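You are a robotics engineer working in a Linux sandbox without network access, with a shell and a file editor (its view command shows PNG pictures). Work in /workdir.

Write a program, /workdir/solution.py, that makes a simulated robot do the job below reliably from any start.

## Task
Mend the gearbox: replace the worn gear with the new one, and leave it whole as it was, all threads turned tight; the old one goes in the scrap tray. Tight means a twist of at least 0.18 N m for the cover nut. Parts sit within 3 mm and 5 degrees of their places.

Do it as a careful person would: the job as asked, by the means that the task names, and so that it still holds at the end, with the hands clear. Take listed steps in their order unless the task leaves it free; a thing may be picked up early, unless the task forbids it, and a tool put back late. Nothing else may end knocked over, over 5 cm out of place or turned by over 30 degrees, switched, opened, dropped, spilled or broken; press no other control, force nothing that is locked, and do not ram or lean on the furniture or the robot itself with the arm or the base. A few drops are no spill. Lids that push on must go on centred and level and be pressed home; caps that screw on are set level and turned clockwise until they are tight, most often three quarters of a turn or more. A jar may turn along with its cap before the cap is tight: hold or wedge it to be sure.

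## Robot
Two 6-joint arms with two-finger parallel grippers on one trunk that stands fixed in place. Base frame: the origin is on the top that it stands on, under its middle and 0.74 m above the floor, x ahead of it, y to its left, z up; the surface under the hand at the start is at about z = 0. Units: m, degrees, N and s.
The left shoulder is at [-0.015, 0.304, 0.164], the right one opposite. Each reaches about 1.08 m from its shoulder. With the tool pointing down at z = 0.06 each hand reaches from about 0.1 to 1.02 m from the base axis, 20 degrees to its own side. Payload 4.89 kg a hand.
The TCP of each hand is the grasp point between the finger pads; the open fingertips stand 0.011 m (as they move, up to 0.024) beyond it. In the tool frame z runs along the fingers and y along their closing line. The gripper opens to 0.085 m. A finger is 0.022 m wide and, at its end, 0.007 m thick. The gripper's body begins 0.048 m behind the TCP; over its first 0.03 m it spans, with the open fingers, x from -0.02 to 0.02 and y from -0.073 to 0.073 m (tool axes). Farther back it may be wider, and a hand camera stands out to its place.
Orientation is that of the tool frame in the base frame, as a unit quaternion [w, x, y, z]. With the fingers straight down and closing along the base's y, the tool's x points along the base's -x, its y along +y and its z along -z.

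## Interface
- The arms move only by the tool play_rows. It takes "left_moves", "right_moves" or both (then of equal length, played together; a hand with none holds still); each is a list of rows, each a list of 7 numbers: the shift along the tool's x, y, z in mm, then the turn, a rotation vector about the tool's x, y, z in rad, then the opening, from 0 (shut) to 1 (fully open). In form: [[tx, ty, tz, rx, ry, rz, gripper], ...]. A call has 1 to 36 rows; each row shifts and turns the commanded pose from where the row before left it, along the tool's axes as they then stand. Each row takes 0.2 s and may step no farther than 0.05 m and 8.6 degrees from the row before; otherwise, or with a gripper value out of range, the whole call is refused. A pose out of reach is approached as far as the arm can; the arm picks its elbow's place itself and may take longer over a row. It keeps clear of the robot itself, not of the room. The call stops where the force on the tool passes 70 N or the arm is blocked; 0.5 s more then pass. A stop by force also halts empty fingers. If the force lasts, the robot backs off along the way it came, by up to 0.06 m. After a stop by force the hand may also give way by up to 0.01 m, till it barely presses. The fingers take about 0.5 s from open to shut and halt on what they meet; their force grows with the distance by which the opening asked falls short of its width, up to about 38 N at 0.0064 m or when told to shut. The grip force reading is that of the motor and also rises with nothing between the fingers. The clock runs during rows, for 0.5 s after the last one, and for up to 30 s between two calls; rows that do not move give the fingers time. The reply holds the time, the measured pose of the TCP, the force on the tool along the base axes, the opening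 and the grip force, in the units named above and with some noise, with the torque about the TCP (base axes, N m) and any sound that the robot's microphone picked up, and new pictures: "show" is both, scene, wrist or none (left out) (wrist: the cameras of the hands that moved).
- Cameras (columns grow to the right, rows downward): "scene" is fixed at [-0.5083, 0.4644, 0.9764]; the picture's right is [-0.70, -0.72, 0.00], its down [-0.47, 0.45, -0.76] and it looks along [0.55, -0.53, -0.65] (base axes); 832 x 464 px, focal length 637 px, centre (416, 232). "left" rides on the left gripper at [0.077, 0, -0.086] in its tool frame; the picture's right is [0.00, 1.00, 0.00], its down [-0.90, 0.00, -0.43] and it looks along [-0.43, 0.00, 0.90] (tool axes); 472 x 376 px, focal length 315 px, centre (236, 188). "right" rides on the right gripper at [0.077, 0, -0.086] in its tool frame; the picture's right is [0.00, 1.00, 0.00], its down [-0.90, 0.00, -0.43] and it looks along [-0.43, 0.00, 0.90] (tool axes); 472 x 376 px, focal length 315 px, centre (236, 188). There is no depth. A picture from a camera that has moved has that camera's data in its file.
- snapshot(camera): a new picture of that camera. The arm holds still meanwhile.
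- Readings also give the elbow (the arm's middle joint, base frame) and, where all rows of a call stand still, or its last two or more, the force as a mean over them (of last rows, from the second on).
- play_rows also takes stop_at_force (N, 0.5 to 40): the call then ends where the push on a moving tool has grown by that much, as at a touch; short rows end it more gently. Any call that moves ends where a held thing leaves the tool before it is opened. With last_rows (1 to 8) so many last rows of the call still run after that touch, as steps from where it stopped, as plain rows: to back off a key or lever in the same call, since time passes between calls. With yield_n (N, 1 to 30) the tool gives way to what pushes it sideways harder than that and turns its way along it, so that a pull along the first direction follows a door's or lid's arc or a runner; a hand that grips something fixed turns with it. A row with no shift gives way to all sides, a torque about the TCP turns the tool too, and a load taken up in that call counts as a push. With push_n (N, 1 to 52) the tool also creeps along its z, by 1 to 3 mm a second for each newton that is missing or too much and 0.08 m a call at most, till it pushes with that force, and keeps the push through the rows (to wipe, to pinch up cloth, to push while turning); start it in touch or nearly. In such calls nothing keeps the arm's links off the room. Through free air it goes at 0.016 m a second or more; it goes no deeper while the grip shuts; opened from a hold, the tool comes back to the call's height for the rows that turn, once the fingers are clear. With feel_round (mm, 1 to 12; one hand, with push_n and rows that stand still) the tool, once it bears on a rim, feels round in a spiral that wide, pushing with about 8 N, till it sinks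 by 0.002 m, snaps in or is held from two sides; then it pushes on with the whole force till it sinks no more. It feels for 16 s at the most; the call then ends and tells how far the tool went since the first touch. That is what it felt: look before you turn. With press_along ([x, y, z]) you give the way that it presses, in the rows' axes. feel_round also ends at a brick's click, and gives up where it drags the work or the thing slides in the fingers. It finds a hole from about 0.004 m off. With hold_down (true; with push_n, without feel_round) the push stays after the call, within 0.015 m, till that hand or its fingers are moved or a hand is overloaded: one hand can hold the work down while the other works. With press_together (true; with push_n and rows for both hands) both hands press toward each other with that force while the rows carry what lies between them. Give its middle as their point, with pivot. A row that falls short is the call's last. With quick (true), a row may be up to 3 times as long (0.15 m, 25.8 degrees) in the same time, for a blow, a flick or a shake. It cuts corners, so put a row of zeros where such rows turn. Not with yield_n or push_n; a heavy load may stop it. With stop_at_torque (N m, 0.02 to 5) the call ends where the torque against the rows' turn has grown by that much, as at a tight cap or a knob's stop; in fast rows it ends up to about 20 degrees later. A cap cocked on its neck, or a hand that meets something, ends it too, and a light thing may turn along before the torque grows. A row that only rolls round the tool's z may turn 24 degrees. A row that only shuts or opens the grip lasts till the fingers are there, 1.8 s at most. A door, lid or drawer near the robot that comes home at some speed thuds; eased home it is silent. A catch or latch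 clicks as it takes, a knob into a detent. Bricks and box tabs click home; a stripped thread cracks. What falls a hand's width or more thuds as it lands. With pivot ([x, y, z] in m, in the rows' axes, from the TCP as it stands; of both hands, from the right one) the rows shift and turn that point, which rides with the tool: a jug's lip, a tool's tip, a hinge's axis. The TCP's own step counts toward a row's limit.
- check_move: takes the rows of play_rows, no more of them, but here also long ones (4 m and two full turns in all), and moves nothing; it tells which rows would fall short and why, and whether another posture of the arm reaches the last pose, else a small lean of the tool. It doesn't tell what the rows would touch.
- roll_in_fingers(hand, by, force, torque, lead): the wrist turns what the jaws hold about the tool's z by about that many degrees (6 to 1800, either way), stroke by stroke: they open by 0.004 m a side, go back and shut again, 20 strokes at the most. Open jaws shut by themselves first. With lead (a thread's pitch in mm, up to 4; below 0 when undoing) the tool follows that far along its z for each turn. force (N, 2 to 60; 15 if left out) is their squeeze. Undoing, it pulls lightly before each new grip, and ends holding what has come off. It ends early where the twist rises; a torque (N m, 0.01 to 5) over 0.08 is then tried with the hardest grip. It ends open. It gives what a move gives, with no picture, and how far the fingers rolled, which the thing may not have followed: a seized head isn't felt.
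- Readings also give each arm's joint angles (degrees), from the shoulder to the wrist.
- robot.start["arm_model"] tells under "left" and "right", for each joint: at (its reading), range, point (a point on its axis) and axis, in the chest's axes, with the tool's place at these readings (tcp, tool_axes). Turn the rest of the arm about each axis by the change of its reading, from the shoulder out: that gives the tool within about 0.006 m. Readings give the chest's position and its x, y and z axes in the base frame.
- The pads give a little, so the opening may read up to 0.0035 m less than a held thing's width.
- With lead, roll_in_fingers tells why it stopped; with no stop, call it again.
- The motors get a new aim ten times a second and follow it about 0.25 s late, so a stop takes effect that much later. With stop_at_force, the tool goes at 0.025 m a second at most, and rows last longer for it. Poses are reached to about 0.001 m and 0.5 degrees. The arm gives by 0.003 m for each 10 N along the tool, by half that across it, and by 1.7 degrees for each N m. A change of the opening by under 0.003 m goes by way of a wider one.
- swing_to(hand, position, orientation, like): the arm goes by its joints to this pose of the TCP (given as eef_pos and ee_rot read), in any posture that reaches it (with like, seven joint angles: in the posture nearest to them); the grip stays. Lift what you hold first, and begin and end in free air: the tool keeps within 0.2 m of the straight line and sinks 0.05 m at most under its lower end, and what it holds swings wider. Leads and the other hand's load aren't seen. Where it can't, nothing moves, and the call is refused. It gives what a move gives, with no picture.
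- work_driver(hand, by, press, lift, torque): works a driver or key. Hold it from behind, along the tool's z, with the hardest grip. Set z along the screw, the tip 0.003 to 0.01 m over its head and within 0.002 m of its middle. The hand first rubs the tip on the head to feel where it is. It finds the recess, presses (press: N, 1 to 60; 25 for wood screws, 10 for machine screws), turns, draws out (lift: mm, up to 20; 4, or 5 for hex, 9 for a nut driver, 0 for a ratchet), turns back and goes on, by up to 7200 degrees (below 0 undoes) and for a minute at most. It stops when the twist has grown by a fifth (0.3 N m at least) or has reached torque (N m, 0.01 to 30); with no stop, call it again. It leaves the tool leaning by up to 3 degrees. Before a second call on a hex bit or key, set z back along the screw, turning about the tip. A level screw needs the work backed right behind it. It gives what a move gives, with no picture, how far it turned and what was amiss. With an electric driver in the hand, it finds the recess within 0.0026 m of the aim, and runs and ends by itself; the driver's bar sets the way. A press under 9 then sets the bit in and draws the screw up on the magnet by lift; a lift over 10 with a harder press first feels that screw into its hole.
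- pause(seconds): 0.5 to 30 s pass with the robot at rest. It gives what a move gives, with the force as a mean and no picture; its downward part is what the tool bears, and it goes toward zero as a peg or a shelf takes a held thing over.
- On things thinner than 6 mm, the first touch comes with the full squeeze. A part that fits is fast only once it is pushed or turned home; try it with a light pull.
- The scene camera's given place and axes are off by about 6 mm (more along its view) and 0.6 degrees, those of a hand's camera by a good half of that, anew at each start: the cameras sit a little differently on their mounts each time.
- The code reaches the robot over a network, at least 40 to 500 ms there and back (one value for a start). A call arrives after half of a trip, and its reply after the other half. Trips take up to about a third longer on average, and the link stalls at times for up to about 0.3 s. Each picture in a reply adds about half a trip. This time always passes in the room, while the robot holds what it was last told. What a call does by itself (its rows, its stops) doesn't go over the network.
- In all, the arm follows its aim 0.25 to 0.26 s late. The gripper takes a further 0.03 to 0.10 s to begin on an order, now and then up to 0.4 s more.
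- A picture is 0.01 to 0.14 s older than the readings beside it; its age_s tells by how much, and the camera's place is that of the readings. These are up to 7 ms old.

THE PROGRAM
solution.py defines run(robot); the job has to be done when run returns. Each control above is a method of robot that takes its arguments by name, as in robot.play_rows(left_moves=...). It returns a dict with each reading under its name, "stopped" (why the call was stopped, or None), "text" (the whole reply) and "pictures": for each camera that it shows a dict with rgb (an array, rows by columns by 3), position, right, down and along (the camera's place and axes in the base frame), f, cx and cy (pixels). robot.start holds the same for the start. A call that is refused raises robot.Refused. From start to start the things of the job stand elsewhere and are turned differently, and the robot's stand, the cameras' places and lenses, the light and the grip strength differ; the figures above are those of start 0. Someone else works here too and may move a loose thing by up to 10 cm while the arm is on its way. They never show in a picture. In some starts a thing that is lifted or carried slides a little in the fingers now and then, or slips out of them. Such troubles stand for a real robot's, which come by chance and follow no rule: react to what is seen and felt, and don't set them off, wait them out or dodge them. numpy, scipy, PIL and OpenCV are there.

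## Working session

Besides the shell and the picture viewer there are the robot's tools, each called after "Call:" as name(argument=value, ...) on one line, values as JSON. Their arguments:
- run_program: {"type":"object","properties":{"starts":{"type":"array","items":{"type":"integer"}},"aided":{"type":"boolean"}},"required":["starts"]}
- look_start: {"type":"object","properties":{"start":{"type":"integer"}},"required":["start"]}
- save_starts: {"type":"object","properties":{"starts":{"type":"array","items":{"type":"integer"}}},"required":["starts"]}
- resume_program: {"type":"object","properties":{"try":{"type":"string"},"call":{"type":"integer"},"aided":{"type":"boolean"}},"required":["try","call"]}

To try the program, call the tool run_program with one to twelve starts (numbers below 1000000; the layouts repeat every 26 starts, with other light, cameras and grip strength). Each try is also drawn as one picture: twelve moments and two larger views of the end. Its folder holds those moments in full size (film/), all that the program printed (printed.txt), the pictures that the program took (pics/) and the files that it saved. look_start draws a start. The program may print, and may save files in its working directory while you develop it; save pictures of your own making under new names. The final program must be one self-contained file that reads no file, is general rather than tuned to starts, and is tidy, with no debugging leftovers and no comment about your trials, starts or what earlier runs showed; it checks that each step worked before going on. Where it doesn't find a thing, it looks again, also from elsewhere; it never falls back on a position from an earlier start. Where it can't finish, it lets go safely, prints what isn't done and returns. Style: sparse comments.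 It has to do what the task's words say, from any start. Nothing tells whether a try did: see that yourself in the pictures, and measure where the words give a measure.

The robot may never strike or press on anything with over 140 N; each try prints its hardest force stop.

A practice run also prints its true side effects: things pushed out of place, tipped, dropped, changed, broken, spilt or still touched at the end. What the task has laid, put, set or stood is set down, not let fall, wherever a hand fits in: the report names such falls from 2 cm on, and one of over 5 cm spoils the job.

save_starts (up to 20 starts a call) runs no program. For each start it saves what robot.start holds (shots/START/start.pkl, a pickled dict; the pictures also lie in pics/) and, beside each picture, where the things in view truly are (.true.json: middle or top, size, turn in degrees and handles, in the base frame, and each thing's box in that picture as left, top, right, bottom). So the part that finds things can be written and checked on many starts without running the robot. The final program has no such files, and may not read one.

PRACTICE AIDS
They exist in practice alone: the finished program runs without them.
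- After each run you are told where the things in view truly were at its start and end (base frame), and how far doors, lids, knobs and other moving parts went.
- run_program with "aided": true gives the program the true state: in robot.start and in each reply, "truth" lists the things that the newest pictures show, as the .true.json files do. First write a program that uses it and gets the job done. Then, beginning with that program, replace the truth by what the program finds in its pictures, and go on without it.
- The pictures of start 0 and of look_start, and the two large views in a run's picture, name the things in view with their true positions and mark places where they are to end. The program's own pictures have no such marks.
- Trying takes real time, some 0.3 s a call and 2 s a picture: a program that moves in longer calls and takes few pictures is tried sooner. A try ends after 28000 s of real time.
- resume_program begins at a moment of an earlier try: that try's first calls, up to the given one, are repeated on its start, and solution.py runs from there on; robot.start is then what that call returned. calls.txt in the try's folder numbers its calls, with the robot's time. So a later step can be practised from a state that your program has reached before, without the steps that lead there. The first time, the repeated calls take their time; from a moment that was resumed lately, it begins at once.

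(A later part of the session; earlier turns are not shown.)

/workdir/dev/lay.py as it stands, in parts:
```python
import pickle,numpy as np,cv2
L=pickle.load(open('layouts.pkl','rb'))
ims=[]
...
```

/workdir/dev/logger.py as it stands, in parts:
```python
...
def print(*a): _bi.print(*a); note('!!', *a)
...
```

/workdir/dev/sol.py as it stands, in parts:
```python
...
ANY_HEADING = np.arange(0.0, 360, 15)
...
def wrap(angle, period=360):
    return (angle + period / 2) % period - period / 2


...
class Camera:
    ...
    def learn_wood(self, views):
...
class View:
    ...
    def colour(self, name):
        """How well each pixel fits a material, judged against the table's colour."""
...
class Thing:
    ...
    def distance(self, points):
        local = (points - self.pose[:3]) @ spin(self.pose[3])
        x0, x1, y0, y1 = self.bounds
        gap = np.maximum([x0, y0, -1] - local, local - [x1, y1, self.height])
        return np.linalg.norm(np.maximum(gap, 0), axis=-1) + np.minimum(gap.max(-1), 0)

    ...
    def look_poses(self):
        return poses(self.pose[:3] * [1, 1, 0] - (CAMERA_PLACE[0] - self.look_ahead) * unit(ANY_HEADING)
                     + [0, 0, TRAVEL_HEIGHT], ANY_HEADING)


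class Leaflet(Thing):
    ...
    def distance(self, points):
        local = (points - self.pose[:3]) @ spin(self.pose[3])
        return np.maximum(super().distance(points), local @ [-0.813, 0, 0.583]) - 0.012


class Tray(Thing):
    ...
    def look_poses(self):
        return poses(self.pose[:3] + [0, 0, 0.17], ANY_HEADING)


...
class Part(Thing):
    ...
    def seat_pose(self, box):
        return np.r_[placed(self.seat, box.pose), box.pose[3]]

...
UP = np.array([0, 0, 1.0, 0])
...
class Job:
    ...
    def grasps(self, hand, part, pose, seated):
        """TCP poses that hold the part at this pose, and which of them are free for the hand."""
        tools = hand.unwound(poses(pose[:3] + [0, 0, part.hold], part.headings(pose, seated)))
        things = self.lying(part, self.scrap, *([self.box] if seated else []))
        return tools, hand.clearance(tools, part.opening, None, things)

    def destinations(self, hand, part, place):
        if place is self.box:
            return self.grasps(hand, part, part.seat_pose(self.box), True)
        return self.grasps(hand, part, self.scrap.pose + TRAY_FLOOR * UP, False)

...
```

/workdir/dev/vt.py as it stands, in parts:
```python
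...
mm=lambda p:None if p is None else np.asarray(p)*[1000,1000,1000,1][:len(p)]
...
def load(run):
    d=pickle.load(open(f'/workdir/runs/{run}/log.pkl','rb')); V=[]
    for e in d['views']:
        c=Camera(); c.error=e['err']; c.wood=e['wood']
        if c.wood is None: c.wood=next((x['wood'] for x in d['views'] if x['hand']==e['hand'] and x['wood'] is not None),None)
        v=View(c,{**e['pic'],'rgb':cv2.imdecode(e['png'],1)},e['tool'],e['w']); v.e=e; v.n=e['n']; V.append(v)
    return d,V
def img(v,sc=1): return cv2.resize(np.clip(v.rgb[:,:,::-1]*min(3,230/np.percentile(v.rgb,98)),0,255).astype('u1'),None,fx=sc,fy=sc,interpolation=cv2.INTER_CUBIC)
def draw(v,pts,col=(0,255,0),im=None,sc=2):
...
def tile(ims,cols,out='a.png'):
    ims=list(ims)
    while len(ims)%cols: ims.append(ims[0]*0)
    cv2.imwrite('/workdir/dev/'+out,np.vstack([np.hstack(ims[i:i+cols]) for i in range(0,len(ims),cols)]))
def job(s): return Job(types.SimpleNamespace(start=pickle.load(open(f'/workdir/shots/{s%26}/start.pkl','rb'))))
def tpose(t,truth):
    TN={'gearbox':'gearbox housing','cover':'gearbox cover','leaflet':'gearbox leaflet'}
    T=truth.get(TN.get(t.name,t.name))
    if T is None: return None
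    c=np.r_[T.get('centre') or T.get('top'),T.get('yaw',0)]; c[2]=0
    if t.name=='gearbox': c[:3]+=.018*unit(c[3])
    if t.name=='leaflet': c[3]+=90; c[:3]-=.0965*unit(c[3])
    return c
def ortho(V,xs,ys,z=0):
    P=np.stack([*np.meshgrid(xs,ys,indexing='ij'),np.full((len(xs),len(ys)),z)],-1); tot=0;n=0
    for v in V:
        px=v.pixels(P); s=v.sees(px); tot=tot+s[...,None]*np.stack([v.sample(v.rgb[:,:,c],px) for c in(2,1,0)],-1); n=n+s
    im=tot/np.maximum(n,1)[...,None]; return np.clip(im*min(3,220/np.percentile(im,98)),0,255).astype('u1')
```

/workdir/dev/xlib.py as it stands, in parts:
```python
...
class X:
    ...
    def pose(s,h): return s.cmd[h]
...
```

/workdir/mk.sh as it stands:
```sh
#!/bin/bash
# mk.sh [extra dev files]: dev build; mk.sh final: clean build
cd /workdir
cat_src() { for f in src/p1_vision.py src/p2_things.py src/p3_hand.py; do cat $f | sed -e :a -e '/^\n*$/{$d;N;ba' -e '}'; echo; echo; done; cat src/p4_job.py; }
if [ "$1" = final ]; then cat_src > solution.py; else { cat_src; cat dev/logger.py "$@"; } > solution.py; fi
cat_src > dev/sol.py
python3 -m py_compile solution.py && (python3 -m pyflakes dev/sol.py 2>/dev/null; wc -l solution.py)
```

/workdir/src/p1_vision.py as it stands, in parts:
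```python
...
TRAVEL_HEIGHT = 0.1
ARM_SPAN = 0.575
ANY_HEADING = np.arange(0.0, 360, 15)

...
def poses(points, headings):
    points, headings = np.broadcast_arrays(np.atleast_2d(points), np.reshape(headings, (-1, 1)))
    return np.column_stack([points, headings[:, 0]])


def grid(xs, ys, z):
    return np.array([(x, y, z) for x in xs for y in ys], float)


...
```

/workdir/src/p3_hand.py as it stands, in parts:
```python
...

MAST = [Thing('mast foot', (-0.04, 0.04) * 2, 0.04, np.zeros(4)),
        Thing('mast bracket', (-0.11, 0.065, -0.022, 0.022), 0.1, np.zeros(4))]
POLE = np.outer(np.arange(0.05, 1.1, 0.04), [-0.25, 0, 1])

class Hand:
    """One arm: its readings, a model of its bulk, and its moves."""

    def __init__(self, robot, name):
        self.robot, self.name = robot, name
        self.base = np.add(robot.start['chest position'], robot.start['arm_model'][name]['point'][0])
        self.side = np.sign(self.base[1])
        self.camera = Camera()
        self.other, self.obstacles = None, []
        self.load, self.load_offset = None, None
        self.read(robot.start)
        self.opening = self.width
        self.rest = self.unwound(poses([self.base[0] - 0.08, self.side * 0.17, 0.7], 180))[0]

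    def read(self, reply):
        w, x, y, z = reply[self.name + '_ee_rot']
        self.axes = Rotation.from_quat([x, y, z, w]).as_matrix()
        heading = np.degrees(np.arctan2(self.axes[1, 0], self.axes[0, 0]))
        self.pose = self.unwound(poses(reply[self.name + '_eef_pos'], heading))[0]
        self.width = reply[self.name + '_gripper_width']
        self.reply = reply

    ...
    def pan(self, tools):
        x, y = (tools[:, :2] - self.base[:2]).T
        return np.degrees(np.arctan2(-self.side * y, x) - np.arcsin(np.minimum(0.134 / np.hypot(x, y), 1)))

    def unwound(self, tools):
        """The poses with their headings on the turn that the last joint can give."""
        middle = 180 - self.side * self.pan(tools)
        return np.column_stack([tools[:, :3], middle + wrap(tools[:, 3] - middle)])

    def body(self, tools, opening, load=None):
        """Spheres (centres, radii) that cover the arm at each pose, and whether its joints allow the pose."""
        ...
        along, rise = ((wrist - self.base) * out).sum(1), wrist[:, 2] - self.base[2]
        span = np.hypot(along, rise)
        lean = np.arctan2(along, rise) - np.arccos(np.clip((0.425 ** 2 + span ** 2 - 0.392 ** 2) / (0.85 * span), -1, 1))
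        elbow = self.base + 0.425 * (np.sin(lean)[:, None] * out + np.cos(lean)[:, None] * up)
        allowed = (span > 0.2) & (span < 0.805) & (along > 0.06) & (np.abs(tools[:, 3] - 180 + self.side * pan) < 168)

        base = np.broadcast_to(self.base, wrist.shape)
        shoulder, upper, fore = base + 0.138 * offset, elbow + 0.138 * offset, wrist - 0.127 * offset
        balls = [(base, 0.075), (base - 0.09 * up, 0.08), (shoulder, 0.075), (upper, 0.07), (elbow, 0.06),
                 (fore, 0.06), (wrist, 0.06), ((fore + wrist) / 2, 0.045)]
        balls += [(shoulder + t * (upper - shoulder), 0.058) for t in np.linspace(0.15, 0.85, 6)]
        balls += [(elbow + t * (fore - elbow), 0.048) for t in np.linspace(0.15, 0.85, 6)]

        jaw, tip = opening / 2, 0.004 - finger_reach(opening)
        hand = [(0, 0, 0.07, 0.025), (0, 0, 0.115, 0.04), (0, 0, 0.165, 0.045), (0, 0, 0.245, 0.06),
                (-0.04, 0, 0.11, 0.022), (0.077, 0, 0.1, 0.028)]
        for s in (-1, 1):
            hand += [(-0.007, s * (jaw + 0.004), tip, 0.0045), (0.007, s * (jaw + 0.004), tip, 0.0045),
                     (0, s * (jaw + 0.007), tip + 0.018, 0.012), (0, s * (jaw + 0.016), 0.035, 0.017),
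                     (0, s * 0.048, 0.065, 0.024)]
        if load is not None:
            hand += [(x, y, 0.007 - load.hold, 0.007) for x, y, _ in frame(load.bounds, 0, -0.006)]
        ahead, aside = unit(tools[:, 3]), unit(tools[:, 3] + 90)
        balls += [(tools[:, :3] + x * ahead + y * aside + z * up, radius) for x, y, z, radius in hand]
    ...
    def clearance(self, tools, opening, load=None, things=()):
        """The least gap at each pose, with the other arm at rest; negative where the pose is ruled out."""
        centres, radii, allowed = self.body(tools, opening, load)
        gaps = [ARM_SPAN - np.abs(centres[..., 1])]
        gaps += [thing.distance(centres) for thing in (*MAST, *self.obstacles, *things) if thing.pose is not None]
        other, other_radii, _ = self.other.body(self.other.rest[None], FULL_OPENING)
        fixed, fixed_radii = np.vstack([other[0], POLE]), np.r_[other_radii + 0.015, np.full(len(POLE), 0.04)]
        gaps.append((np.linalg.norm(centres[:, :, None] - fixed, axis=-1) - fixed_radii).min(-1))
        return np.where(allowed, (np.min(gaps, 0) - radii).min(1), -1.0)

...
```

Call:
run_program(starts=[28,32,33,35,36,42,45,47], aided=true)

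```text
start 28: the program ran to its end; ended at 21 s after 12 calls; force stops 0; side effects: none; picture: runs/014_start28/film.png
truly, at the start (base frame, m): gearbox housing middle [0.174, -0.006, 0.029], turned -99.0 degrees; new gear middle [0.057, 0.234, 0.009], turned 166.0 degrees; gearbox cover middle [0.171, -0.024, 0.04], turned -99.0 degrees; cover nut middle [0.171, -0.024, 0.054], turned -99.0 degrees; scrap tray top [0.163, -0.227, 0.004], turned -119.0 degrees; red jack plug middle [0.538, -0.431, 0.006], turned -90.0 degrees; green jack plug middle [0.538, -0.459, 0.006], turned -90.0 degrees; gearbox leaflet middle [0.421, -0.035, 0.133], turned -78.0 degrees; red patch lead middle [0.385, -0.43, 0.003]; green patch lead middle [0.385, -0.46, 0.003]; white jack plug middle [0.538, 0.411, 0.006], turned -90.0 degrees; yellow jack plug middle [0.538, 0.441, 0.006], turned -90.0 degrees; white patch lead middle [0.385, 0.41, 0.003]; blue jack plug middle [0.538, 0.471, 0.006], turned -90.0 degrees; yellow patch lead middle [0.385, 0.44, 0.003]
truly, at the end (base frame, m): gearbox housing middle [0.174, -0.006, 0.029], turned -99.0 degrees; new gear middle [0.057, 0.234, 0.009], turned 166.0 degrees; gearbox cover middle [0.171, -0.024, 0.04], turned -99.0 degrees; cover nut middle [0.171, -0.024, 0.054], turned -99.0 degrees; scrap tray top [0.163, -0.227, 0.004], turned -119.0 degrees; gearbox leaflet middle [0.421, -0.035, 0.133], turned -78.0 degrees; spares tray middle [0.142, 0.191, 0.006], turned -90.0 degrees; scrap tray middle [0.163, -0.227, 0.006], turned -119.0 degrees
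clock 20.6 calls 12 cpu 2

start 32: the program ran to its end; ended at 26 s after 12 calls; force stops 0; side effects: none; picture: runs/014_start32/film.png
truly, at the start (base frame, m): gearbox housing middle [0.166, -0.003, 0.029], turned 98.0 degrees; new gear middle [0.029, -0.159, 0.013], turned 124.0 degrees; gearbox cover middle [0.164, 0.015, 0.04], turned 98.0 degrees; cover nut middle [0.164, 0.015, 0.054], turned 98.0 degrees
truly, at the end (base frame, m): gearbox housing middle [0.166, -0.003, 0.029], turned 98.0 degrees; new gear middle [0.029, -0.159, 0.013], turned 124.0 degrees; gearbox cover middle [0.164, 0.015, 0.04], turned 98.0 degrees; cover nut middle [0.164, 0.015, 0.054], turned 98.0 degrees; scrap tray top [0.036, 0.221, 0.004], turned 102.0 degrees; spares tray middle [0.054, -0.198, 0.006], turned 88.0 degrees
clock 25.7 calls 12 cpu 2

start 33: the program ran to its end; ended at 22 s after 12 calls; force stops 0; side effects: none; picture: runs/014_start33/film.png
truly, at the start (base frame, m): gearbox housing middle [0.129, 0.007, 0.029], turned 107.0 degrees; new gear middle [0.016, -0.241, 0.013], turned 102.0 degrees; gearbox cover middle [0.124, 0.024, 0.04], turned 107.0 degrees; cover nut middle [0.124, 0.024, 0.054], turned 107.0 degrees; scrap tray top [0.023, 0.227, 0.004], turned 114.0 degrees
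truly, at the end (base frame, m): gearbox housing middle [0.129, 0.007, 0.029], turned 107.0 degrees; new gear middle [0.016, -0.241, 0.013], turned 102.0 degrees; gearbox cover middle [0.124, 0.024, 0.04], turned 107.0 degrees; cover nut middle [0.124, 0.024, 0.054], turned 107.0 degrees; scrap tray top [0.023, 0.227, 0.004], turned 114.0 degrees; spares tray middle [0.038, -0.199, 0.006], turned 92.0 degrees
clock 21.6 calls 12 cpu 2

start 35: the program ran to its end; ended at 37 s after 18 calls; force stops 0; side effects: none; picture: runs/014_start35/film.png
truly, at the start (base frame, m): gearbox housing middle [0.201, -0.009, 0.029], turned -79.0 degrees; new gear middle [0.096, -0.006, 0.009], turned -23.0 degrees; gearbox cover middle [0.205, -0.027, 0.04], turned -79.0 degrees; cover nut middle [0.205, -0.027, 0.054], turned -79.0 degrees; scrap tray top [0.07, -0.212, 0.004], turned -108.0 degrees; red jack plug middle [0.488, -0.431, 0.006], turned -90.0 degrees; green jack plug middle [0.488, -0.459, 0.006], turned -90.0 degrees; red patch lead middle [0.335, -0.43, 0.003]; green patch lead middle [0.335, -0.46, 0.003]; gearbox leaflet middle [0.406, -0.046, 0.133], turned -96.0 degrees
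truly, at the end (base frame, m): gearbox housing middle [0.201, -0.009, 0.029], turned -79.0 degrees; new gear middle [0.096, -0.006, 0.009], turned -23.0 degrees; gearbox cover middle [0.205, -0.027, 0.04], turned -79.0 degrees; spares tray middle [0.087, 0.193, 0.006], turned -89.0 degrees; scrap tray middle [0.07, -0.212, 0.006], turned -108.0 degrees; gearbox leaflet middle [0.406, -0.046, 0.133], turned -96.0 degrees
None [ 67.   -1.   70.7 359.8]
None [ 57.5   0.1  79.5 360.1]
clock 37.0 calls 18 cpu 2

start 36: the program ran to its end; ended at 5 s after 4 calls; force stops 0; side effects: none; picture: runs/014_start36/film.png
truly, at the start (base frame, m): gearbox housing middle [0.184, -0.112, 0.029], turned -41.0 degrees; new gear middle [0.052, 0.163, 0.009], turned 79.0 degrees; gearbox cover middle [0.197, -0.123, 0.04], turned -41.0 degrees; cover nut middle [0.197, -0.123, 0.054], turned -41.0 degrees; gearbox leaflet middle [0.457, -0.122, 0.133], turned -77.0 degrees; red patch lead middle [0.385, -0.53, 0.003]; green patch lead middle [0.385, -0.56, 0.003]; red jack plug middle [0.232, -0.531, 0.006], turned -90.0 degrees; green jack plug middle [0.232, -0.559, 0.006], turned -90.0 degrees; red jack plug middle [0.538, -0.531, 0.006], turned -90.0 degrees; green jack plug middle [0.538, -0.559, 0.006], turned -90.0 degrees; spares tray middle [0.186, 0.074, 0.006], turned -84.0 degrees; scrap tray middle [0.195, -0.306, 0.006], turned -106.0 degrees
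truly, at the end (base frame, m): gearbox housing middle [0.184, -0.112, 0.029], turned -41.0 degrees; new gear middle [0.052, 0.163, 0.009], turned 79.0 degrees; gearbox cover middle [0.197, -0.123, 0.04], turned -41.0 degrees; cover nut middle [0.197, -0.123, 0.054], turned -41.0 degrees; red patch lead middle [0.385, -0.53, 0.003]; green patch lead middle [0.385, -0.56, 0.003]; red jack plug middle [0.232, -0.531, 0.006], turned -90.0 degrees; green jack plug middle [0.232, -0.559, 0.006], turned -90.0 degrees; red jack plug middle [0.538, -0.531, 0.006], turned -90.0 degrees; green jack plug middle [0.538, -0.559, 0.006], turned -90.0 degrees
the left hand did not get there (stopped in row 9 (left hand): the arm was blocked (forearm on something outside); the commanded pose is now the measured one)
clock 5.4 calls 4 cpu 0

start 42: the program ran to its end; ended at 21 s after 12 calls; force stops 0; side effects: none; picture: runs/014_start42/film.png
truly, at the start (base frame, m): gearbox housing middle [0.219, -0.018, 0.029], turned -93.0 degrees; new gear middle [0.032, 0.171, 0.009], turned 77.0 degrees; gearbox cover middle [0.218, -0.036, 0.04], turned -93.0 degrees; cover nut middle [0.218, -0.036, 0.054], turned -93.0 degrees; scrap tray top [0.198, -0.223, 0.004], turned -81.0 degrees; gearbox leaflet middle [0.456, 0.013, 0.133], turned -102.0 degrees; red jack plug middle [0.538, -0.431, 0.006], turned -90.0 degrees; green jack plug middle [0.538, -0.459, 0.006], turned -90.0 degrees; white jack plug middle [0.538, 0.411, 0.006], turned -90.0 degrees; red patch lead middle [0.385, -0.43, 0.003]; green patch lead middle [0.385, -0.46, 0.003]; yellow jack plug middle [0.538, 0.441, 0.006], turned -90.0 degrees; blue jack plug middle [0.538, 0.471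, 0.006], turned -90.0 degrees; white patch lead middle [0.385, 0.41, 0.003]; yellow patch lead middle [0.385, 0.44, 0.003]
truly, at the end (base frame, m): gearbox housing middle [0.219, -0.018, 0.029], turned -93.0 degrees; new gear middle [0.032, 0.171, 0.009], turned 77.0 degrees; gearbox cover middle [0.218, -0.036, 0.04], turned -93.0 degrees; cover nut middle [0.218, -0.036, 0.054], turned -93.0 degrees; scrap tray top [0.198, -0.223, 0.004], turned -81.0 degrees; gearbox leaflet middle [0.456, 0.013, 0.133], turned -102.0 degrees; spares tray middle [0.175, 0.186, 0.006], turned -103.0 degrees; scrap tray middle [0.198, -0.223, 0.006], turned -81.0 degrees
clock 20.8 calls 12 cpu 2

start 45: the program ran to its end; ended at 19 s after 12 calls; force stops 0; side effects: none; picture: runs/014_start45/film.png
truly, at the start (base frame, m): gearbox housing middle [0.189, -0.007, 0.029], turned -99.0 degrees; new gear middle [0.246, 0.149, 0.009], turned -54.0 degrees; gearbox cover middle [0.186, -0.024, 0.04], turned -99.0 degrees; cover nut middle [0.186, -0.024, 0.054], turned -99.0 degrees; scrap tray top [0.172, -0.226, 0.004], turned -60.0 degrees; red jack plug middle [0.538, -0.431, 0.006], turned -90.0 degrees; green jack plug middle [0.538, -0.459, 0.006], turned -90.0 degrees; gearbox leaflet middle [0.409, -0.034, 0.133], turned -84.0 degrees; red patch lead middle [0.385, -0.43, 0.003]; green patch lead middle [0.385, -0.46, 0.003]; white jack plug middle [0.538, 0.411, 0.006], turned -90.0 degrees; yellow jack plug middle [0.538, 0.441, 0.006], turned -90.0 degrees; white patch lead middle [0.385, 0.41, 0.003]; blue jack plug middle [0.538, 0.471, 0.006], turned -90.0 degrees; yellow patch lead middle [0.385, 0.44, 0.003]
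truly, at the end (base frame, m): gearbox housing middle [0.189, -0.007, 0.029], turned -99.0 degrees; new gear middle [0.246, 0.149, 0.009], turned -54.0 degrees; gearbox cover middle [0.186, -0.024, 0.04], turned -99.0 degrees; cover nut middle [0.186, -0.024, 0.054], turned -99.0 degrees; scrap tray top [0.172, -0.226, 0.004], turned -60.0 degrees; gearbox leaflet middle [0.409, -0.034, 0.133], turned -84.0 degrees; spares tray middle [0.131, 0.198, 0.006], turned -97.0 degrees; scrap tray middle [0.172, -0.226, 0.006], turned -60.0 degrees
clock 19.0 calls 12 cpu 2

start 47: the program ran to its end; ended at 21 s after 12 calls; force stops 0; side effects: none; picture: runs/014_start47/film.png
truly, at the start (base frame, m): gearbox housing middle [0.177, -0.013, 0.029], turned -67.0 degrees; new gear middle [0.143, 0.221, 0.013], turned -84.0 degrees; gearbox cover middle [0.184, -0.03, 0.04], turned -67.0 degrees; cover nut middle [0.184, -0.03, 0.054], turned -67.0 degrees; scrap tray top [0.073, -0.214, 0.004], turned -78.0 degrees; red jack plug middle [0.488, -0.431, 0.006], turned -90.0 degrees; green jack plug middle [0.488, -0.459, 0.006], turned -90.0 degrees; white jack plug middle [0.488, 0.411, 0.006], turned -90.0 degrees; yellow jack plug middle [0.488, 0.441, 0.006], turned -90.0 degrees; gearbox leaflet middle [0.379, -0.037, 0.133], turned -87.0 degrees; blue jack plug middle [0.488, 0.471, 0.006], turned -90.0 degrees; red patch lead middle [0.335, -0.43, 0.003]; green patch lead middle [0.335, -0.46, 0.003]
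truly, at the end (base frame, m): gearbox housing middle [0.177, -0.013, 0.029], turned -67.0 degrees; new gear middle [0.143, 0.221, 0.013], turned -84.0 degrees; gearbox cover middle [0.184, -0.03, 0.04], turned -67.0 degrees; cover nut middle [0.184, -0.03, 0.054], turned -67.0 degrees; scrap tray top [0.073, -0.214, 0.004], turned -78.0 degrees; gearbox leaflet middle [0.379, -0.037, 0.133], turned -87.0 degrees; spares tray middle [0.143, 0.221, 0.006], turned -84.0 degrees; scrap tray middle [0.073, -0.214, 0.006], turned -78.0 degrees
clock 20.5 calls 12 cpu 2
```

```bash
cd /workdir && cut -c1-330 runs/014_start36/trace.txt; grep '#1[3-8]' runs/014_start35/trace.txt | cut -c1-260; for s in 28 32 33 35 42 45 47; do echo $s $(grep -A1 -E 'match' runs/014_start$s/trace.txt | grep -v '^--' | sed -E 's/ +> spot//; s/ +match/|/; s/True \[[^]]*\]//' | tr -d '\n'); done
```

```text
   #1 1s l r2  [386.8 -43.5 380.5] az-180.0 t0.2 F [-0.6, -0.8, 1.1] T -0.01 w85.1 
   #2 2s r r3  [ 349.  -535.2  380.6] az-179.9 t0.4 F [1.2, 0.5, 0.0] T 0.02 w85.1 
use right
   #4 5s l r14  [160.2  64.  558.5] az-180.0 t0.6 F [-0.1, -0.6, -0.2] T 0.02 w85.1 the left forearm leant on something, up to 71 N | hardest press of base, trunk or arm so far: 66 N | stops so far: 1 | stopped in row 9 (left hand): t
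!! the left hand did not get there (stopped in row 9 (left hand): the arm was blocked (forearm on something outside); the commanded pose is now the measured one)
!! clock 5.4 calls 4 cpu 0
   #13 25s r r6  [ 68.8   0.6 159.2] az-0.3 t0.2 F [-0.1, 0.3, 0.0] T 0.0 w0.2 
   #14 29s r r9 stop_at=3 [67.  -1.  70.7] az-0.2 t0.3 F [-0.3, 0.1, -0.3] T 0.0 w0.2 
   #15 30s r r3  [ 67.6  -1.2 130. ] az-0.3 t0.3 F [0.3, 0.1, -0.4] T 0.03 w0.2 
   #16 31s r r1  [ 57.8   1.2 159.3] az0.1 t0.4 F [0.2, 0.3, 0.9] T 0.03 w0.2 
   #17 36s r r9 stop_at=3 [57.5  0.1 79.5] az0.1 t0.2 F [0.1, -0.1, -0.1] T 0.0 w0.2 right hand out of reach, approached as far as the arm can: row 9 (row 9: the arm would meet the robot's body; short by 0.009 m and 0.0 degrees)
   #18 37s r r4  [ 56.5  -0.8 139.5] az0.1 t0.1 F [0.2, 0.1, 0.1] T -0.01 w0.2 
28 | 0.68 leaflet err [ 71.4 253.1] -37.0| 0.90 gearbox err [-1.2 -0.2] -1.0| 0.95 scrap tray err [ 3. -1.] 179.0| 0.90 new gear err [-3. -2.] -166.0
32 | 0.73 leaflet | 0.88 gearbox err [-1.5 1.2] 2.0| 0.93 scrap tray err [-2. 3.] -90.0| 0.93 new gear err [ 1. -1.] -124.0
33 | 0.69 leaflet | 0.83 gearbox err [ 2.3 -0.2] -2.0| 0.92 scrap tray err [3. 1.] -90.0| 0.94 new gear err [ 2. -3.] -102.0
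35 | 0.68 leaflet err [238. 323.9] -49.0| 0.92 gearbox err [-2.4 2.7] -1.0| 0.97 scrap tray err [-0. 0.] -180.0| 0.96 new gear err [-2. 2.] 23.0
42 | 0.77 leaflet err [ 126.4 -315.1] 67.0| 0.80 gearbox err [-4.1 -0. ] -2.0| 0.92 scrap tray err [0. 3.] 87.0| 0.86 new gear err [ 2. -7.] -77.0
45 | 0.70 leaflet err [ 97. 290.1] -71.0| 0.87 gearbox err [-0.2 0.8] -1.0| 0.92 scrap tray err [-2. -2.] 90.0| 0.76 new gear err [-420. -225.] 54.0
47 | 0.67 leaflet err [ 97.4 240.1] -33.0| 0.92 gearbox err [-2. 1.6] 2.0| 0.95 scrap tray err [-3. -2.] 90.0| 0.95 new gear err [-1. 3.] 84.0
```

View /workdir/runs/014_start36/film.png

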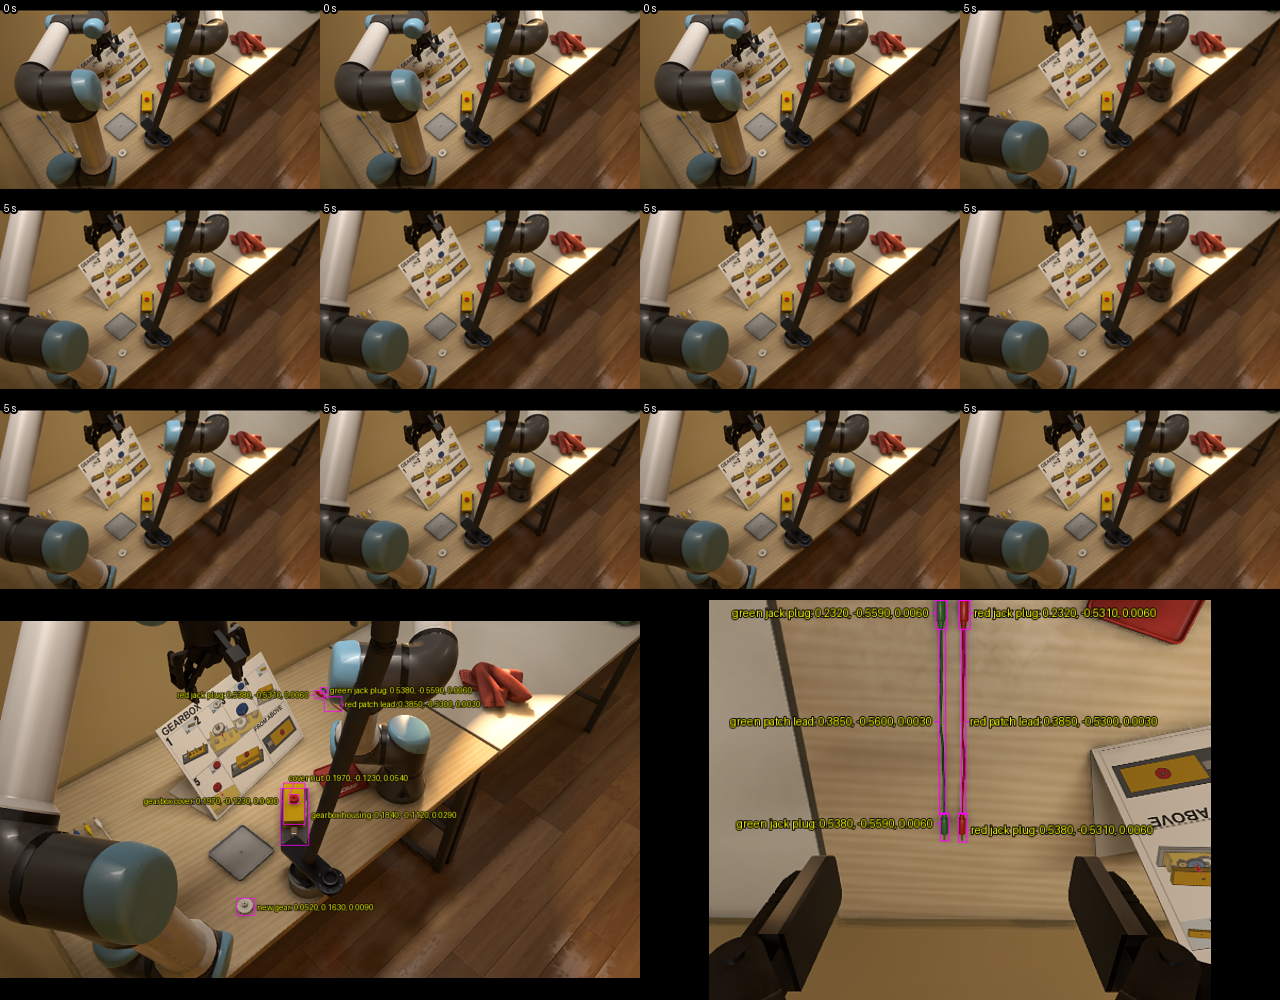

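```bash
cd /workdir/dev && cat > t7.py <<'EOF'
from vt import *
np.set_printoptions(precision=0,suppress=True,linewidth=220)
j=job(10); h=j.hands[0]
def span(P):
    P=h.unwound(np.atleast_2d(P)); c,r,ok=h.body(P,.085); pan=h.pan(P)
    e=c[:,4,1]-.027*np.cos(np.radians(pan))+.055
    return np.where(ok,e*1000,np.nan)
print(span([.160,.064,.5585,180]),span(h.rest), h.body(np.array([[.160,.064,.5585,180]]),.085)[0][0,4]*1000)
for z in (.05,.12,.25,.38,.5,.6,.7):
    print('z',z)
    for x in (.3,.2,.12,.0):
        print('  x',x,span([[x,y,z,180] for y in (.2,.15,.1,.05,0,-.05,-.1)]))
L=pickle.load(open('layouts.pkl','rb'))
print([(s,T['cover nut']['centre'][1],T.get('red patch lead',{}).get('centre',[0,None])[1]) for s,T in L.items()])
EOF
python3 t7.py
```

```text
[523.] [509.] [ 12. 484. 582.]
z 0.05
  x 0.3 [470. 460. 441. 416. 388. 358. 328.]
  x 0.2 [ nan 509. 480. 445. 410. 374. 339.]
  x 0.12 [ nan  nan 512. 466. 423. 383. 345.]
  x 0.0 [ nan  nan 531. 475. 427. 383. 344.]
z 0.12
  x 0.3 [493. 491. 477. 454. 425. 394. 360.]
  x 0.2 [557. 553. 529. 495. 457. 418. 379.]
  x 0.12 [636. 615. 573. 525. 478. 433. 390.]
  x 0.0 [738. 669. 603. 542. 487. 437. 391.]
z 0.25
  x 0.3 [509. 518. 511. 493. 466. 434. 399.]
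  x 0.2 [571. 582. 569. 542. 507. 467. 426.]
  x 0.12 [646. 644. 617. 578. 534. 487. 441.]
  x 0.0 [752. 707. 655. 601. 548. 496. 445.]
z 0.38
  x 0.3 [508. 519. 515. 498. 474. 442. 406.]
  x 0.2 [563. 578. 569. 546. 514. 476. 435.]
  x 0.12 [630. 634. 613. 581. 541. 497. 451.]
  x 0.0 [729. 694. 651. 605. 556. 506. 456.]
z 0.5
  x 0.3 [497. 504. 497. 480. 453. 419. 379.]
  x 0.2 [544. 555. 545. 522. 490. 451. 407.]
  x 0.12 [602. 603. 584. 552. 514. 470. 422.]
  x 0.0 [687. 654. 616. 572. 526. 477. 426.]
z 0.6
  x 0.3 [479. 478. 465. 441. 407. 361.  nan]
  x 0.2 [518. 520. 505. 478. 441. 394. 335.]
  x 0.12 [565. 560. 536. 502. 460. 411. 351.]
  x 0.0 [631. 599. 560. 516. 467. 413. 350.]
z 0.7
  x 0.3 [441.  nan  nan  nan  nan  nan  nan]
  x 0.2 [470. 452.  nan  nan  nan  nan  nan]
  x 0.12 [500. 477. 437.  nan  nan  nan  nan]
  x 0.0 [534. 493. 442.  nan  nan  nan  nan]
[(0, -0.081, -0.48), (1, 0.082, None), (2, -0.024, None), (3, -0.046, -0.43), (4, -0.038, -0.43), (5, -0.029, -0.43), (6, 0.015, None), (7, 0.024, None), (8, -0.024, -0.43), (9, -0.027, -0.43), (10, -0.123, -0.53), (11, -0.033, -0.43), (12, -0.032, -0.43), (13, 0.024, None), (14, 0.077, None), (15, 0.02, -0.38), (16, -0.036, -0.43), (17, -0.142, -0.53), (18, -0.085, -0.48), (19, -0.024, -0.43), (20, -0.035, -0.43), (21, -0.03, -0.43), (22, 0.073, None), (23, -0.035, -0.43), (24, 0.031, None), (25, -0.023, -0.43)]
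```

```bash
cd /workdir && python3 - <<'EOF'
p='/workdir/src/p3_hand.py'; s=open(p).read()
i=s.index("MAST = ["); j=s.index("class Hand:")
s=s[:i]+'''MAST = np.array([(-0.25 * z, 0, z) for z in np.arange(0, 1.1, 0.025)])
MAST_RADIUS = 0.054


'''+s[j:]
s=s.replace("""        self.rest = self.unwound(poses([self.base[0] - 0.08, self.side * 0.17, 0.7], 180))[0]
""","""        self.way_to_rest = np.array([(0.27, 0, 0.42, 180), (0.2, 0, 0.62, 180), (0.1, 0.14, 0.71, 180),
                                     (-0.02, 0.17, 0.72, 180)]) * [1, self.side, 1, 1]
        self.rest = self.way_to_rest[-1]
        # A wall may be close by: the arm keeps within its shoulder's width, or that at which it began.
        centres, radii, _ = self.body(self.pose[None], self.width)
        self.span = max(abs(self.base[1]) + 0.088, (self.side * centres[0, :, 1] + radii).max())
""")
s=s.replace("""(upper, 0.07), (elbow, 0.06),
                 (fore, 0.06),""","""(upper, 0.065),
                 (elbow + 0.027 * offset, 0.056), (fore, 0.06),""")
s=s.replace("(elbow + t * (fore - elbow), 0.048)","(elbow + t * (fore - elbow), 0.042)")
s=s.replace("""        gaps = [ARM_SPAN - np.abs(centres[..., 1])]
        gaps += [thing.distance(centres) for thing in (*MAST, *self.obstacles, *things) if thing.pose is not None]
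""","""        centres, radii = centres[:, 2:], radii[2:]
        gaps = [self.span - self.side * centres[..., 1]]
        gaps += [thing.distance(centres) for thing in (*self.obstacles, *things) if thing.pose is not None]
""")
s=s.replace("np.vstack([other[0], POLE]), np.r_[other_radii + 0.015, np.full(len(POLE), 0.04)]","np.vstack([other[0], MAST]), np.r_[other_radii + 0.015, np.full(len(MAST), MAST_RADIUS)]")
s=s.replace("(0.077, 0, 0.1, 0.028)]","(0.072, 0, 0.1, 0.028)]")
open(p,'w').write(s)
p='/workdir/src/p1_vision.py'; s=open(p).read()
s=s.replace("ARM_SPAN = 0.575\n","")
open(p,'w').write(s)
EOF
./mk.sh; cd dev; cat > t8.py <<'EOF'
from vt import *
np.set_printoptions(precision=0,suppress=True,linewidth=220)
j=job(14); h=j.hands[0]
xs=np.arange(.2,-.03,-.001)
ref={0:[80,66,54,29,5],270:[128,109,84,60,36],180:[110,100,90,67,40]}
def lim(z,az,o):
    P=h.unwound(poses(grid(xs,[0],z),az)); c,r,ok=h.body(P,o)
    g=(np.linalg.norm(c[:,2:,None]-MAST,axis=-1).min(-1)-MAST_RADIUS-r[2:]); i=np.argmax(g.min(1)<0); return '%d(%d)'%(xs[i]*1000,g[i].argmin()+2)
for az in ref: print(az,[lim(z,az,.085) for z in(.01,.05,.1,.2,.3)],ref[az])
print(lim(.0795,0,0),57.5,len(h.body(h.pose[None],.08)[1]))
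j=job(10); h=j.hands[0]; W=h.way_to_rest
print(h.span,np.hstack([h.clearance(np.linspace(a,b,6),.085) for a,b in zip(W,W[1:])])*1000,h.pan(W))
L=pickle.load(open('layouts.pkl','rb'))
for s,T in L.items():
    j=job(s)
    for t in (j.leaflet,j.box,j.scrap,j.new): t.pose=tpose(t,T)
    for p in j.parts[:4]: p.pose=p.seat_pose(j.box)
    o=[]
    for h in j.hands:
        f=lambda a:'%4d'%max(-99,a.max()*1000)
        g=lambda p:j.grasps(h,p,p.pose,p.seated)[1]
        lk=lambda t:f(h.clearance(h.unwound(t.look_poses()),.085))
        up=lambda P:f(np.minimum(P[1],h.clearance(P[0]*[1,1,0,1]+.1*UP,.026)))
        a=lk(j.box); j.box.closed=False; b=lk(j.box); j.box.closed=True
        o.append(f'{h.name[0]}{h.span*1000:4.0f} nut{(g(j.nut)>0).sum():3d} cov{f(g(j.cover))} worn{up(j.grasps(h,j.worn,j.worn.pose,True))} look{a}{b} new{up(j.grasps(h,j.new,j.new.pose,False))}{lk(j.new)} scr{up(j.destinations(h,j.worn,j.scrap))}{lk(j.scrap)}')
    print('%2d'%s,' | '.join(o))
EOF
python3 t8.py
```

```text
1148 solution.py
0 ['87(24)', '76(24)', '64(24)', '39(24)', '14(24)'] [80, 66, 54, 29, 5]
270 ['119(29)', '109(29)', '96(29)', '71(29)', '46(29)'] [128, 109, 84, 60, 36]
180 ['127(25)', '117(25)', '105(25)', '80(25)', '55(25)'] [110, 100, 90, 67, 40]
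69(24) 57.5 36
0.5081 [   25.    27.    32.    42.    58.    82.    82.    69.    57.    50.    46.    49.    49.    43.    40.    38. -1000. -1000.] [47. 54. 54. 77.]
 0 l 508 nut 22 cov  54 worn  52 look  69  67 new -99 -10 scr  30  54 | r 624 nut 22 cov  70 worn  73 look  70  72 new  79 114 scr -99 -99
 1 l 602 nut 22 cov  64 worn  43 look  58  54 new  34  84 scr  54  86 | r 508 nut 22 cov  50 worn  53 look  66  66 new  34  83 scr -56 -91
 2 l 508 nut 23 cov  69 worn  53 look  75  63 new -99 -99 scr  62  62 | r 516 nut 22 cov  69 worn  64 look  50  63 new  42  60 scr -99 -65
 3 l 508 nut 22 cov  90 worn  84 look  93  73 new -99  -4 scr  65  65 | r 538 nut 23 cov  90 worn  77 look  68  73 new  65 114 scr -99 -21
 4 l 508 nut 22 cov  91 worn  73 look  90  84 new -99  16 scr  63  63 | r 530 nut 22 cov  92 worn  74 look  63  71 new  74 104 scr -99 -58
 5 l 508 nut 22 cov  33 worn  51 look  48  41 new  32  55 scr  61  61 | r 508 nut 23 cov  33 worn  41 look  26  14 new  39  91 scr -99 -87
 6 l 552 nut 22 cov  60 worn  80 look  69  73 new -15  49 scr -99 -99 | r 508 nut 23 cov  60 worn  44 look  66  54 new -99 -81 scr  35  36
 7 l 508 nut 23 cov  24 worn  45 look  29  17 new  30  43 scr -99 -99 | r 508 nut 22 cov  24 worn  44 look  35  32 new -99 -99 scr  33  33
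 8 l 508 nut 23 cov  72 worn  55 look  77  64 new -99  11 scr  58  62 | r 511 nut 22 cov  72 worn  61 look  47  59 new  70  81 scr -99 -94
 9 l 508 nut 22 cov  51 worn  56 look  87  74 new  21  52 scr  44  44 | r 582 nut 22 cov  51 worn  56 look  95  99 new  21  53 scr -99 -99
10 l 508 nut 23 cov  77 worn  75 look  79  77 new -99 -81 scr  34  62 | r 662 nut 22 cov 106 worn 126 look 125 121 new   2  67 scr -99 -99
11 l 508 nut 23 cov  87 worn  69 look  84  76 new -99 -77 scr  66  66 | r 574 nut 22 cov  93 worn 114 look 107  97 new  49  98 scr -99  14
12 l 508 nut 23 cov  75 worn  63 look  79  72 new -99 -30 scr  65  65 | r 535 nut 22 cov  75 worn  78 look  64  77 new  76  99 scr -99   2
13 l 508 nut 23 cov  31 worn  45 look  31  38 new   8  29 scr -99 -99 | r 508 nut 22 cov  31 worn  43 look  40  36 new -99 -99 scr  45  45
14 l 668 nut 22 cov  49 worn  82 look  61  69 new  52 118 scr  71 104 | r 508 nut 22 cov  45 worn  42 look  57  57 new  52  77 scr -31 -67
15 l 571 nut 20 cov   9 worn  38 look  20  27 new  63  83 scr  69  99 | r 508 nut 20 cov   9 worn  27 look  20  27 new  67  90 scr -99 -99
16 l 508 nut 22 cov  78 worn  74 look  90  84 new -99 -96 scr  68  68 | r 508 nut 22 cov  72 worn  60 look  47  58 new  -5  49 scr -99 -46
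17 l 508 nut 22 cov  43 worn  40 look  55  55 new  56  81 scr  10  50 | r 690 nut 22 cov  56 worn  68 look  73  81 new  56 137 scr -99 -99
18 l 508 nut 23 cov  63 worn  73 look  83  85 new   6  43 scr  41  58 | r 681 nut 23 cov  63 worn  73 look 132 120 new  16  47 scr -99 -99
19 l 508 nut 23 cov  77 worn  58 look  84  68 new  -5  23 scr  63  63 | r 538 nut 22 cov  77 worn  83 look  75  88 new  19 102 scr -99 -35
20 l 508 nut 22 cov  73 worn  75 look  91  85 new -99 -95 scr  67  67 | r 508 nut 22 cov  73 worn  62 look  49  60 new  48  61 scr -99 -65
21 l 508 nut 23 cov  56 worn  59 look  80  47 new -99 -35 scr  44  44 | r 508 nut 22 cov  56 worn  50 look  38  47 new  58  70 scr -99 -99
22 l 640 nut 22 cov  51 worn  71 look  58  61 new -99  99 scr  79 111 | r 508 nut 22 cov  51 worn  44 look  58  57 new  42  76 scr -42 -75
23 l 508 nut 22 cov  81 worn  79 look  90  86 new -99 -12 scr  57  57 | r 508 nut 22 cov  74 worn  63 look  50  62 new  70  82 scr -99 -99
24 l 667 nut 22 cov  77 worn  86 look  90  93 new -99  76 scr  61  92 | r 508 nut 23 cov  77 worn  82 look  83  81 new  51  63 scr -99 -99
25 l 508 nut 23 cov  64 worn  53 look  65  61 new  25  50 scr  68  68 | r 508 nut 22 cov  64 worn  55 look  41  30 new  25  91 scr -99 -45
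```

```bash
cd /workdir && python3 - <<'EOF'
p='/workdir/src/p3_hand.py'; s=open(p).read()
s=s.replace("MAST_RADIUS = 0.054\n","MAST_RADII = np.where(MAST[:, 2] < 0.02, 0.063, 0.046)\n")
s=s.replace("np.full(len(MAST), MAST_RADIUS)","MAST_RADII")
s=s.replace("(0.072, 0, 0.1, 0.028)]","(0.068, 0, 0.1, 0.026)]")
s=s.replace("""(0.1, 0.14, 0.71, 180),
                                     (-0.02, 0.17, 0.72, 180)])""","""(0.1, 0.14, 0.69, 180),
                                     (-0.01, 0.16, 0.705, 180)])""")
open(p,'w').write(s)
EOF
./mk.sh; cd dev; sed -i 's/np.linalg.norm(c\[:,2:,None\]-MAST,axis=-1).min(-1)-MAST_RADIUS-r/(np.linalg.norm(c[:,2:,None]-MAST,axis=-1)-MAST_RADII).min(-1)-r/' t8.py; python3 t8.py | awk 'NR<6 || /^( 6|10|13|15|16|17|18|19) /'; cat > t9.py <<'EOF'
from vt import *
L=pickle.load(open('layouts.pkl','rb'))
for s,hi in ((6,0),(16,1),(10,1),(13,0)):
    j=job(s); h=j.hands[hi]; t=tpose(j.new,L[s])
    for z in (.032,.1):
        P=h.unwound(poses(np.r_[t[:2],z],ANY_HEADING)); room=h.clearance(P,.026); i=room.argmax()
        c,r,ok=h.body(P[i:i+1],.026); g=(np.linalg.norm(c[0,2:,None]-MAST,axis=-1)-MAST_RADII).min(-1)-r[2:]
        print(s,z,mm(P[i]),room[i]*1000,(room>0).sum(),g.min()*1000,g.argmin()+2,c[0,g.argmin()+2]*1000)
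EOF
python3 t9.py
```

```text
1148 solution.py
0 ['78(24)', '68(24)', '56(24)', '31(24)', '6(24)'] [80, 66, 54, 29, 5]
270 ['123(29)', '100(29)', '88(29)', '63(29)', '38(29)'] [128, 109, 84, 60, 36]
180 ['113(25)', '103(25)', '90(25)', '65(25)', '40(25)'] [110, 100, 90, 67, 40]
61(24) 57.5 36
0.5081 [25. 27. 32. 42. 58. 82. 82. 65. 49. 36. 25. 18. 18. 14. 11. 10. 11. 15.] [47. 54. 54. 75.]
 6 l 552 nut 22 cov  61 worn  85 look  77  81 new  -7  57 scr -99 -99 | r 508 nut 23 cov  61 worn  44 look  71  54 new -99 -81 scr  36  36
10 l 508 nut 23 cov  77 worn  75 look  79  77 new -99 -81 scr  34  62 | r 662 nut 22 cov 106 worn 126 look 125 121 new  10  73 scr -99 -99
13 l 508 nut 23 cov  35 worn  46 look  31  45 new   8  32 scr -99 -99 | r 508 nut 22 cov  35 worn  43 look  48  44 new -99 -99 scr  45  45
15 l 571 nut 22 cov  15 worn  39 look  28  35 new  63  83 scr  77 107 | r 508 nut 22 cov  15 worn  39 look  28  35 new  68  90 scr -99 -99
16 l 508 nut 22 cov  78 worn  74 look  90  84 new -99 -96 scr  68  68 | r 508 nut 22 cov  72 worn  60 look  47  58 new   2  50 scr -99 -46
17 l 508 nut 22 cov  51 worn  48 look  60  62 new  57  81 scr  10  50 | r 690 nut 22 cov  56 worn  68 look  81  84 new  57 137 scr -99 -99
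18 l 508 nut 23 cov  63 worn  73 look  83  85 new  14  56 scr  41  58 | r 681 nut 23 cov  63 worn  73 look 137 128 new  16  56 scr -99 -99
19 l 508 nut 23 cov  77 worn  58 look  84  68 new  -5  23 scr  63  63 | r 538 nut 22 cov  77 worn  83 look  75  88 new  19 105 scr -99 -35
6 0.032 [  29. -159.   32.    0.] -7.653814179476692 0 -7.653814179476692 6 [ 11.1 -60.6 274. ]
6 0.1 [  29. -159.  100.    0.] 5.794361248637775 22 5.794361248637775 6 [ 11.1 -60.6 342. ]
16 0.032 [ 32. 171.  32. 360.] 2.206070296455545 22 2.206070296455545 6 [ 14.   72.6 274. ]
16 0.1 [ 32. 171. 100. 360.] 15.00933893075719 22 15.00933893075719 6 [ 14.   72.6 342. ]
10 0.032 [ 52. 163.  32. 360.] 10.052458992479515 23 10.052458992479515 6 [ 30.3  65.4 274. ]
10 0.1 [ 52. 163. 100. 360.] 24.437851504833116 23 24.437851504833116 6 [ 30.3  65.4 342. ]
13 0.032 [  82. -273.   32.   45.] 8.97026806455125 4 60.78919148526191 3 [-16.3 135.6 500.1]
13 0.1 [  82. -273.  100.   45.] 12.324846530129683 8 83.03272145400048 3 [-22.7 163.6 520.5]
```

```bash
cd /workdir && python3 - <<'EOF'
p='/workdir/src/p3_hand.py'; s=open(p).read()
s=s.replace("(fore, 0.06), (wrist, 0.06), ((fore + wrist) / 2, 0.045)]","(fore, 0.06), (wrist, 0.047), ((fore + wrist) / 2, 0.045)]")
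open(p,'w').write(s)
EOF
./mk.sh; cd dev; cat > t5.py <<'EOF'
from vt import *
ims=[]
for r,k in (('014_start28',0),('014_start32',0),('014_start35',0),('014_start45',0)):
    d,V=load(r)
    v=min(V[:4],key=lambda v:abs(wrap(v.heading-(0 if '32' in r else 180))))
    g=np.dstack([v.colour('wood'),v.colour('grey'),v.colour('white')])*v.clear[...,None]
    im=ortho(V[:4],np.arange(-.4,.54,.0025),np.arange(-.59,.59,.0025))[::-1,::-1][:376,:472]
    ims+= [img(v),(g*255).astype('u1'),im]
tile(ims,3)
EOF
python3 t5.py
```

```text
1148 solution.pyTraceback (most recent call last):
  File "/workdir/dev/t5.py", line 6, in <module>
    g=np.dstack([v.colour('wood'),v.colour('grey'),v.colour('white')])*v.clear[...,None]
                 ~~~~~~~~^^^^^^^^
  File "<string>", line 149, in colour
TypeError: unsupported operand type(s) for -: 'float' and 'NoneType'
```

View /workdir/dev/a.png

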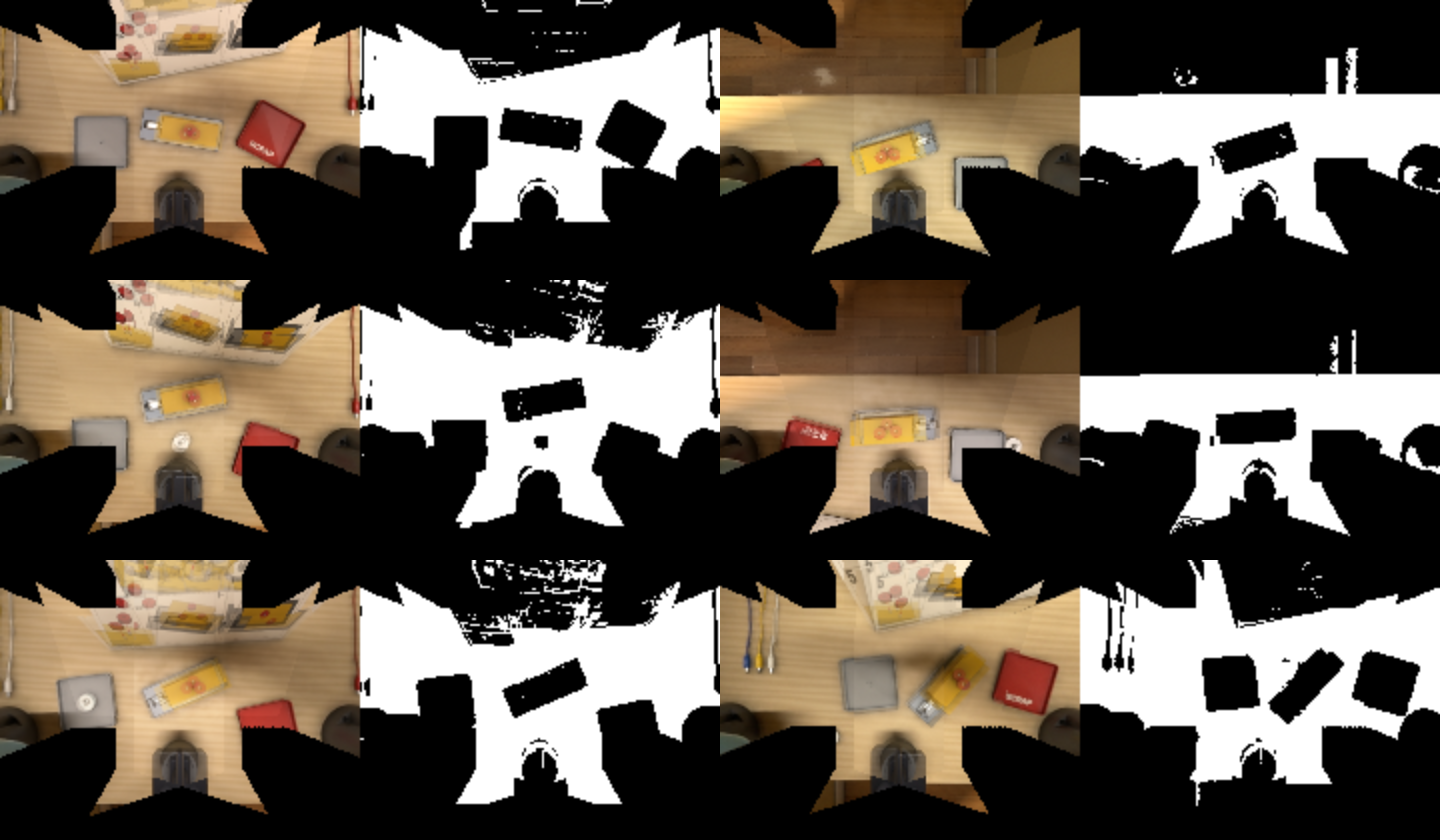

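```bash
cd /workdir/dev && python3 - <<'EOF'
s=open('vt.py').read()
s=s.replace("    return d,V\ndef img","""    for h in ('left','right'):
        vs=[v for v in V if v.e['hand']==h]
        if vs and vs[0].camera.wood is None:
            vs[0].camera.learn_wood(vs[:4])
            for v in vs: v.camera.wood=vs[0].camera.wood
    return d,V
def img""")
open('vt.py','w').write(s)
EOF
python3 t5.py && python3 -c "
import cv2; im=cv2.imread('a.png'); cv2.imwrite('a.png',cv2.resize(im,None,fx=.8,fy=.8,interpolation=cv2.INTER_AREA))"
```

```text
(no output)
```

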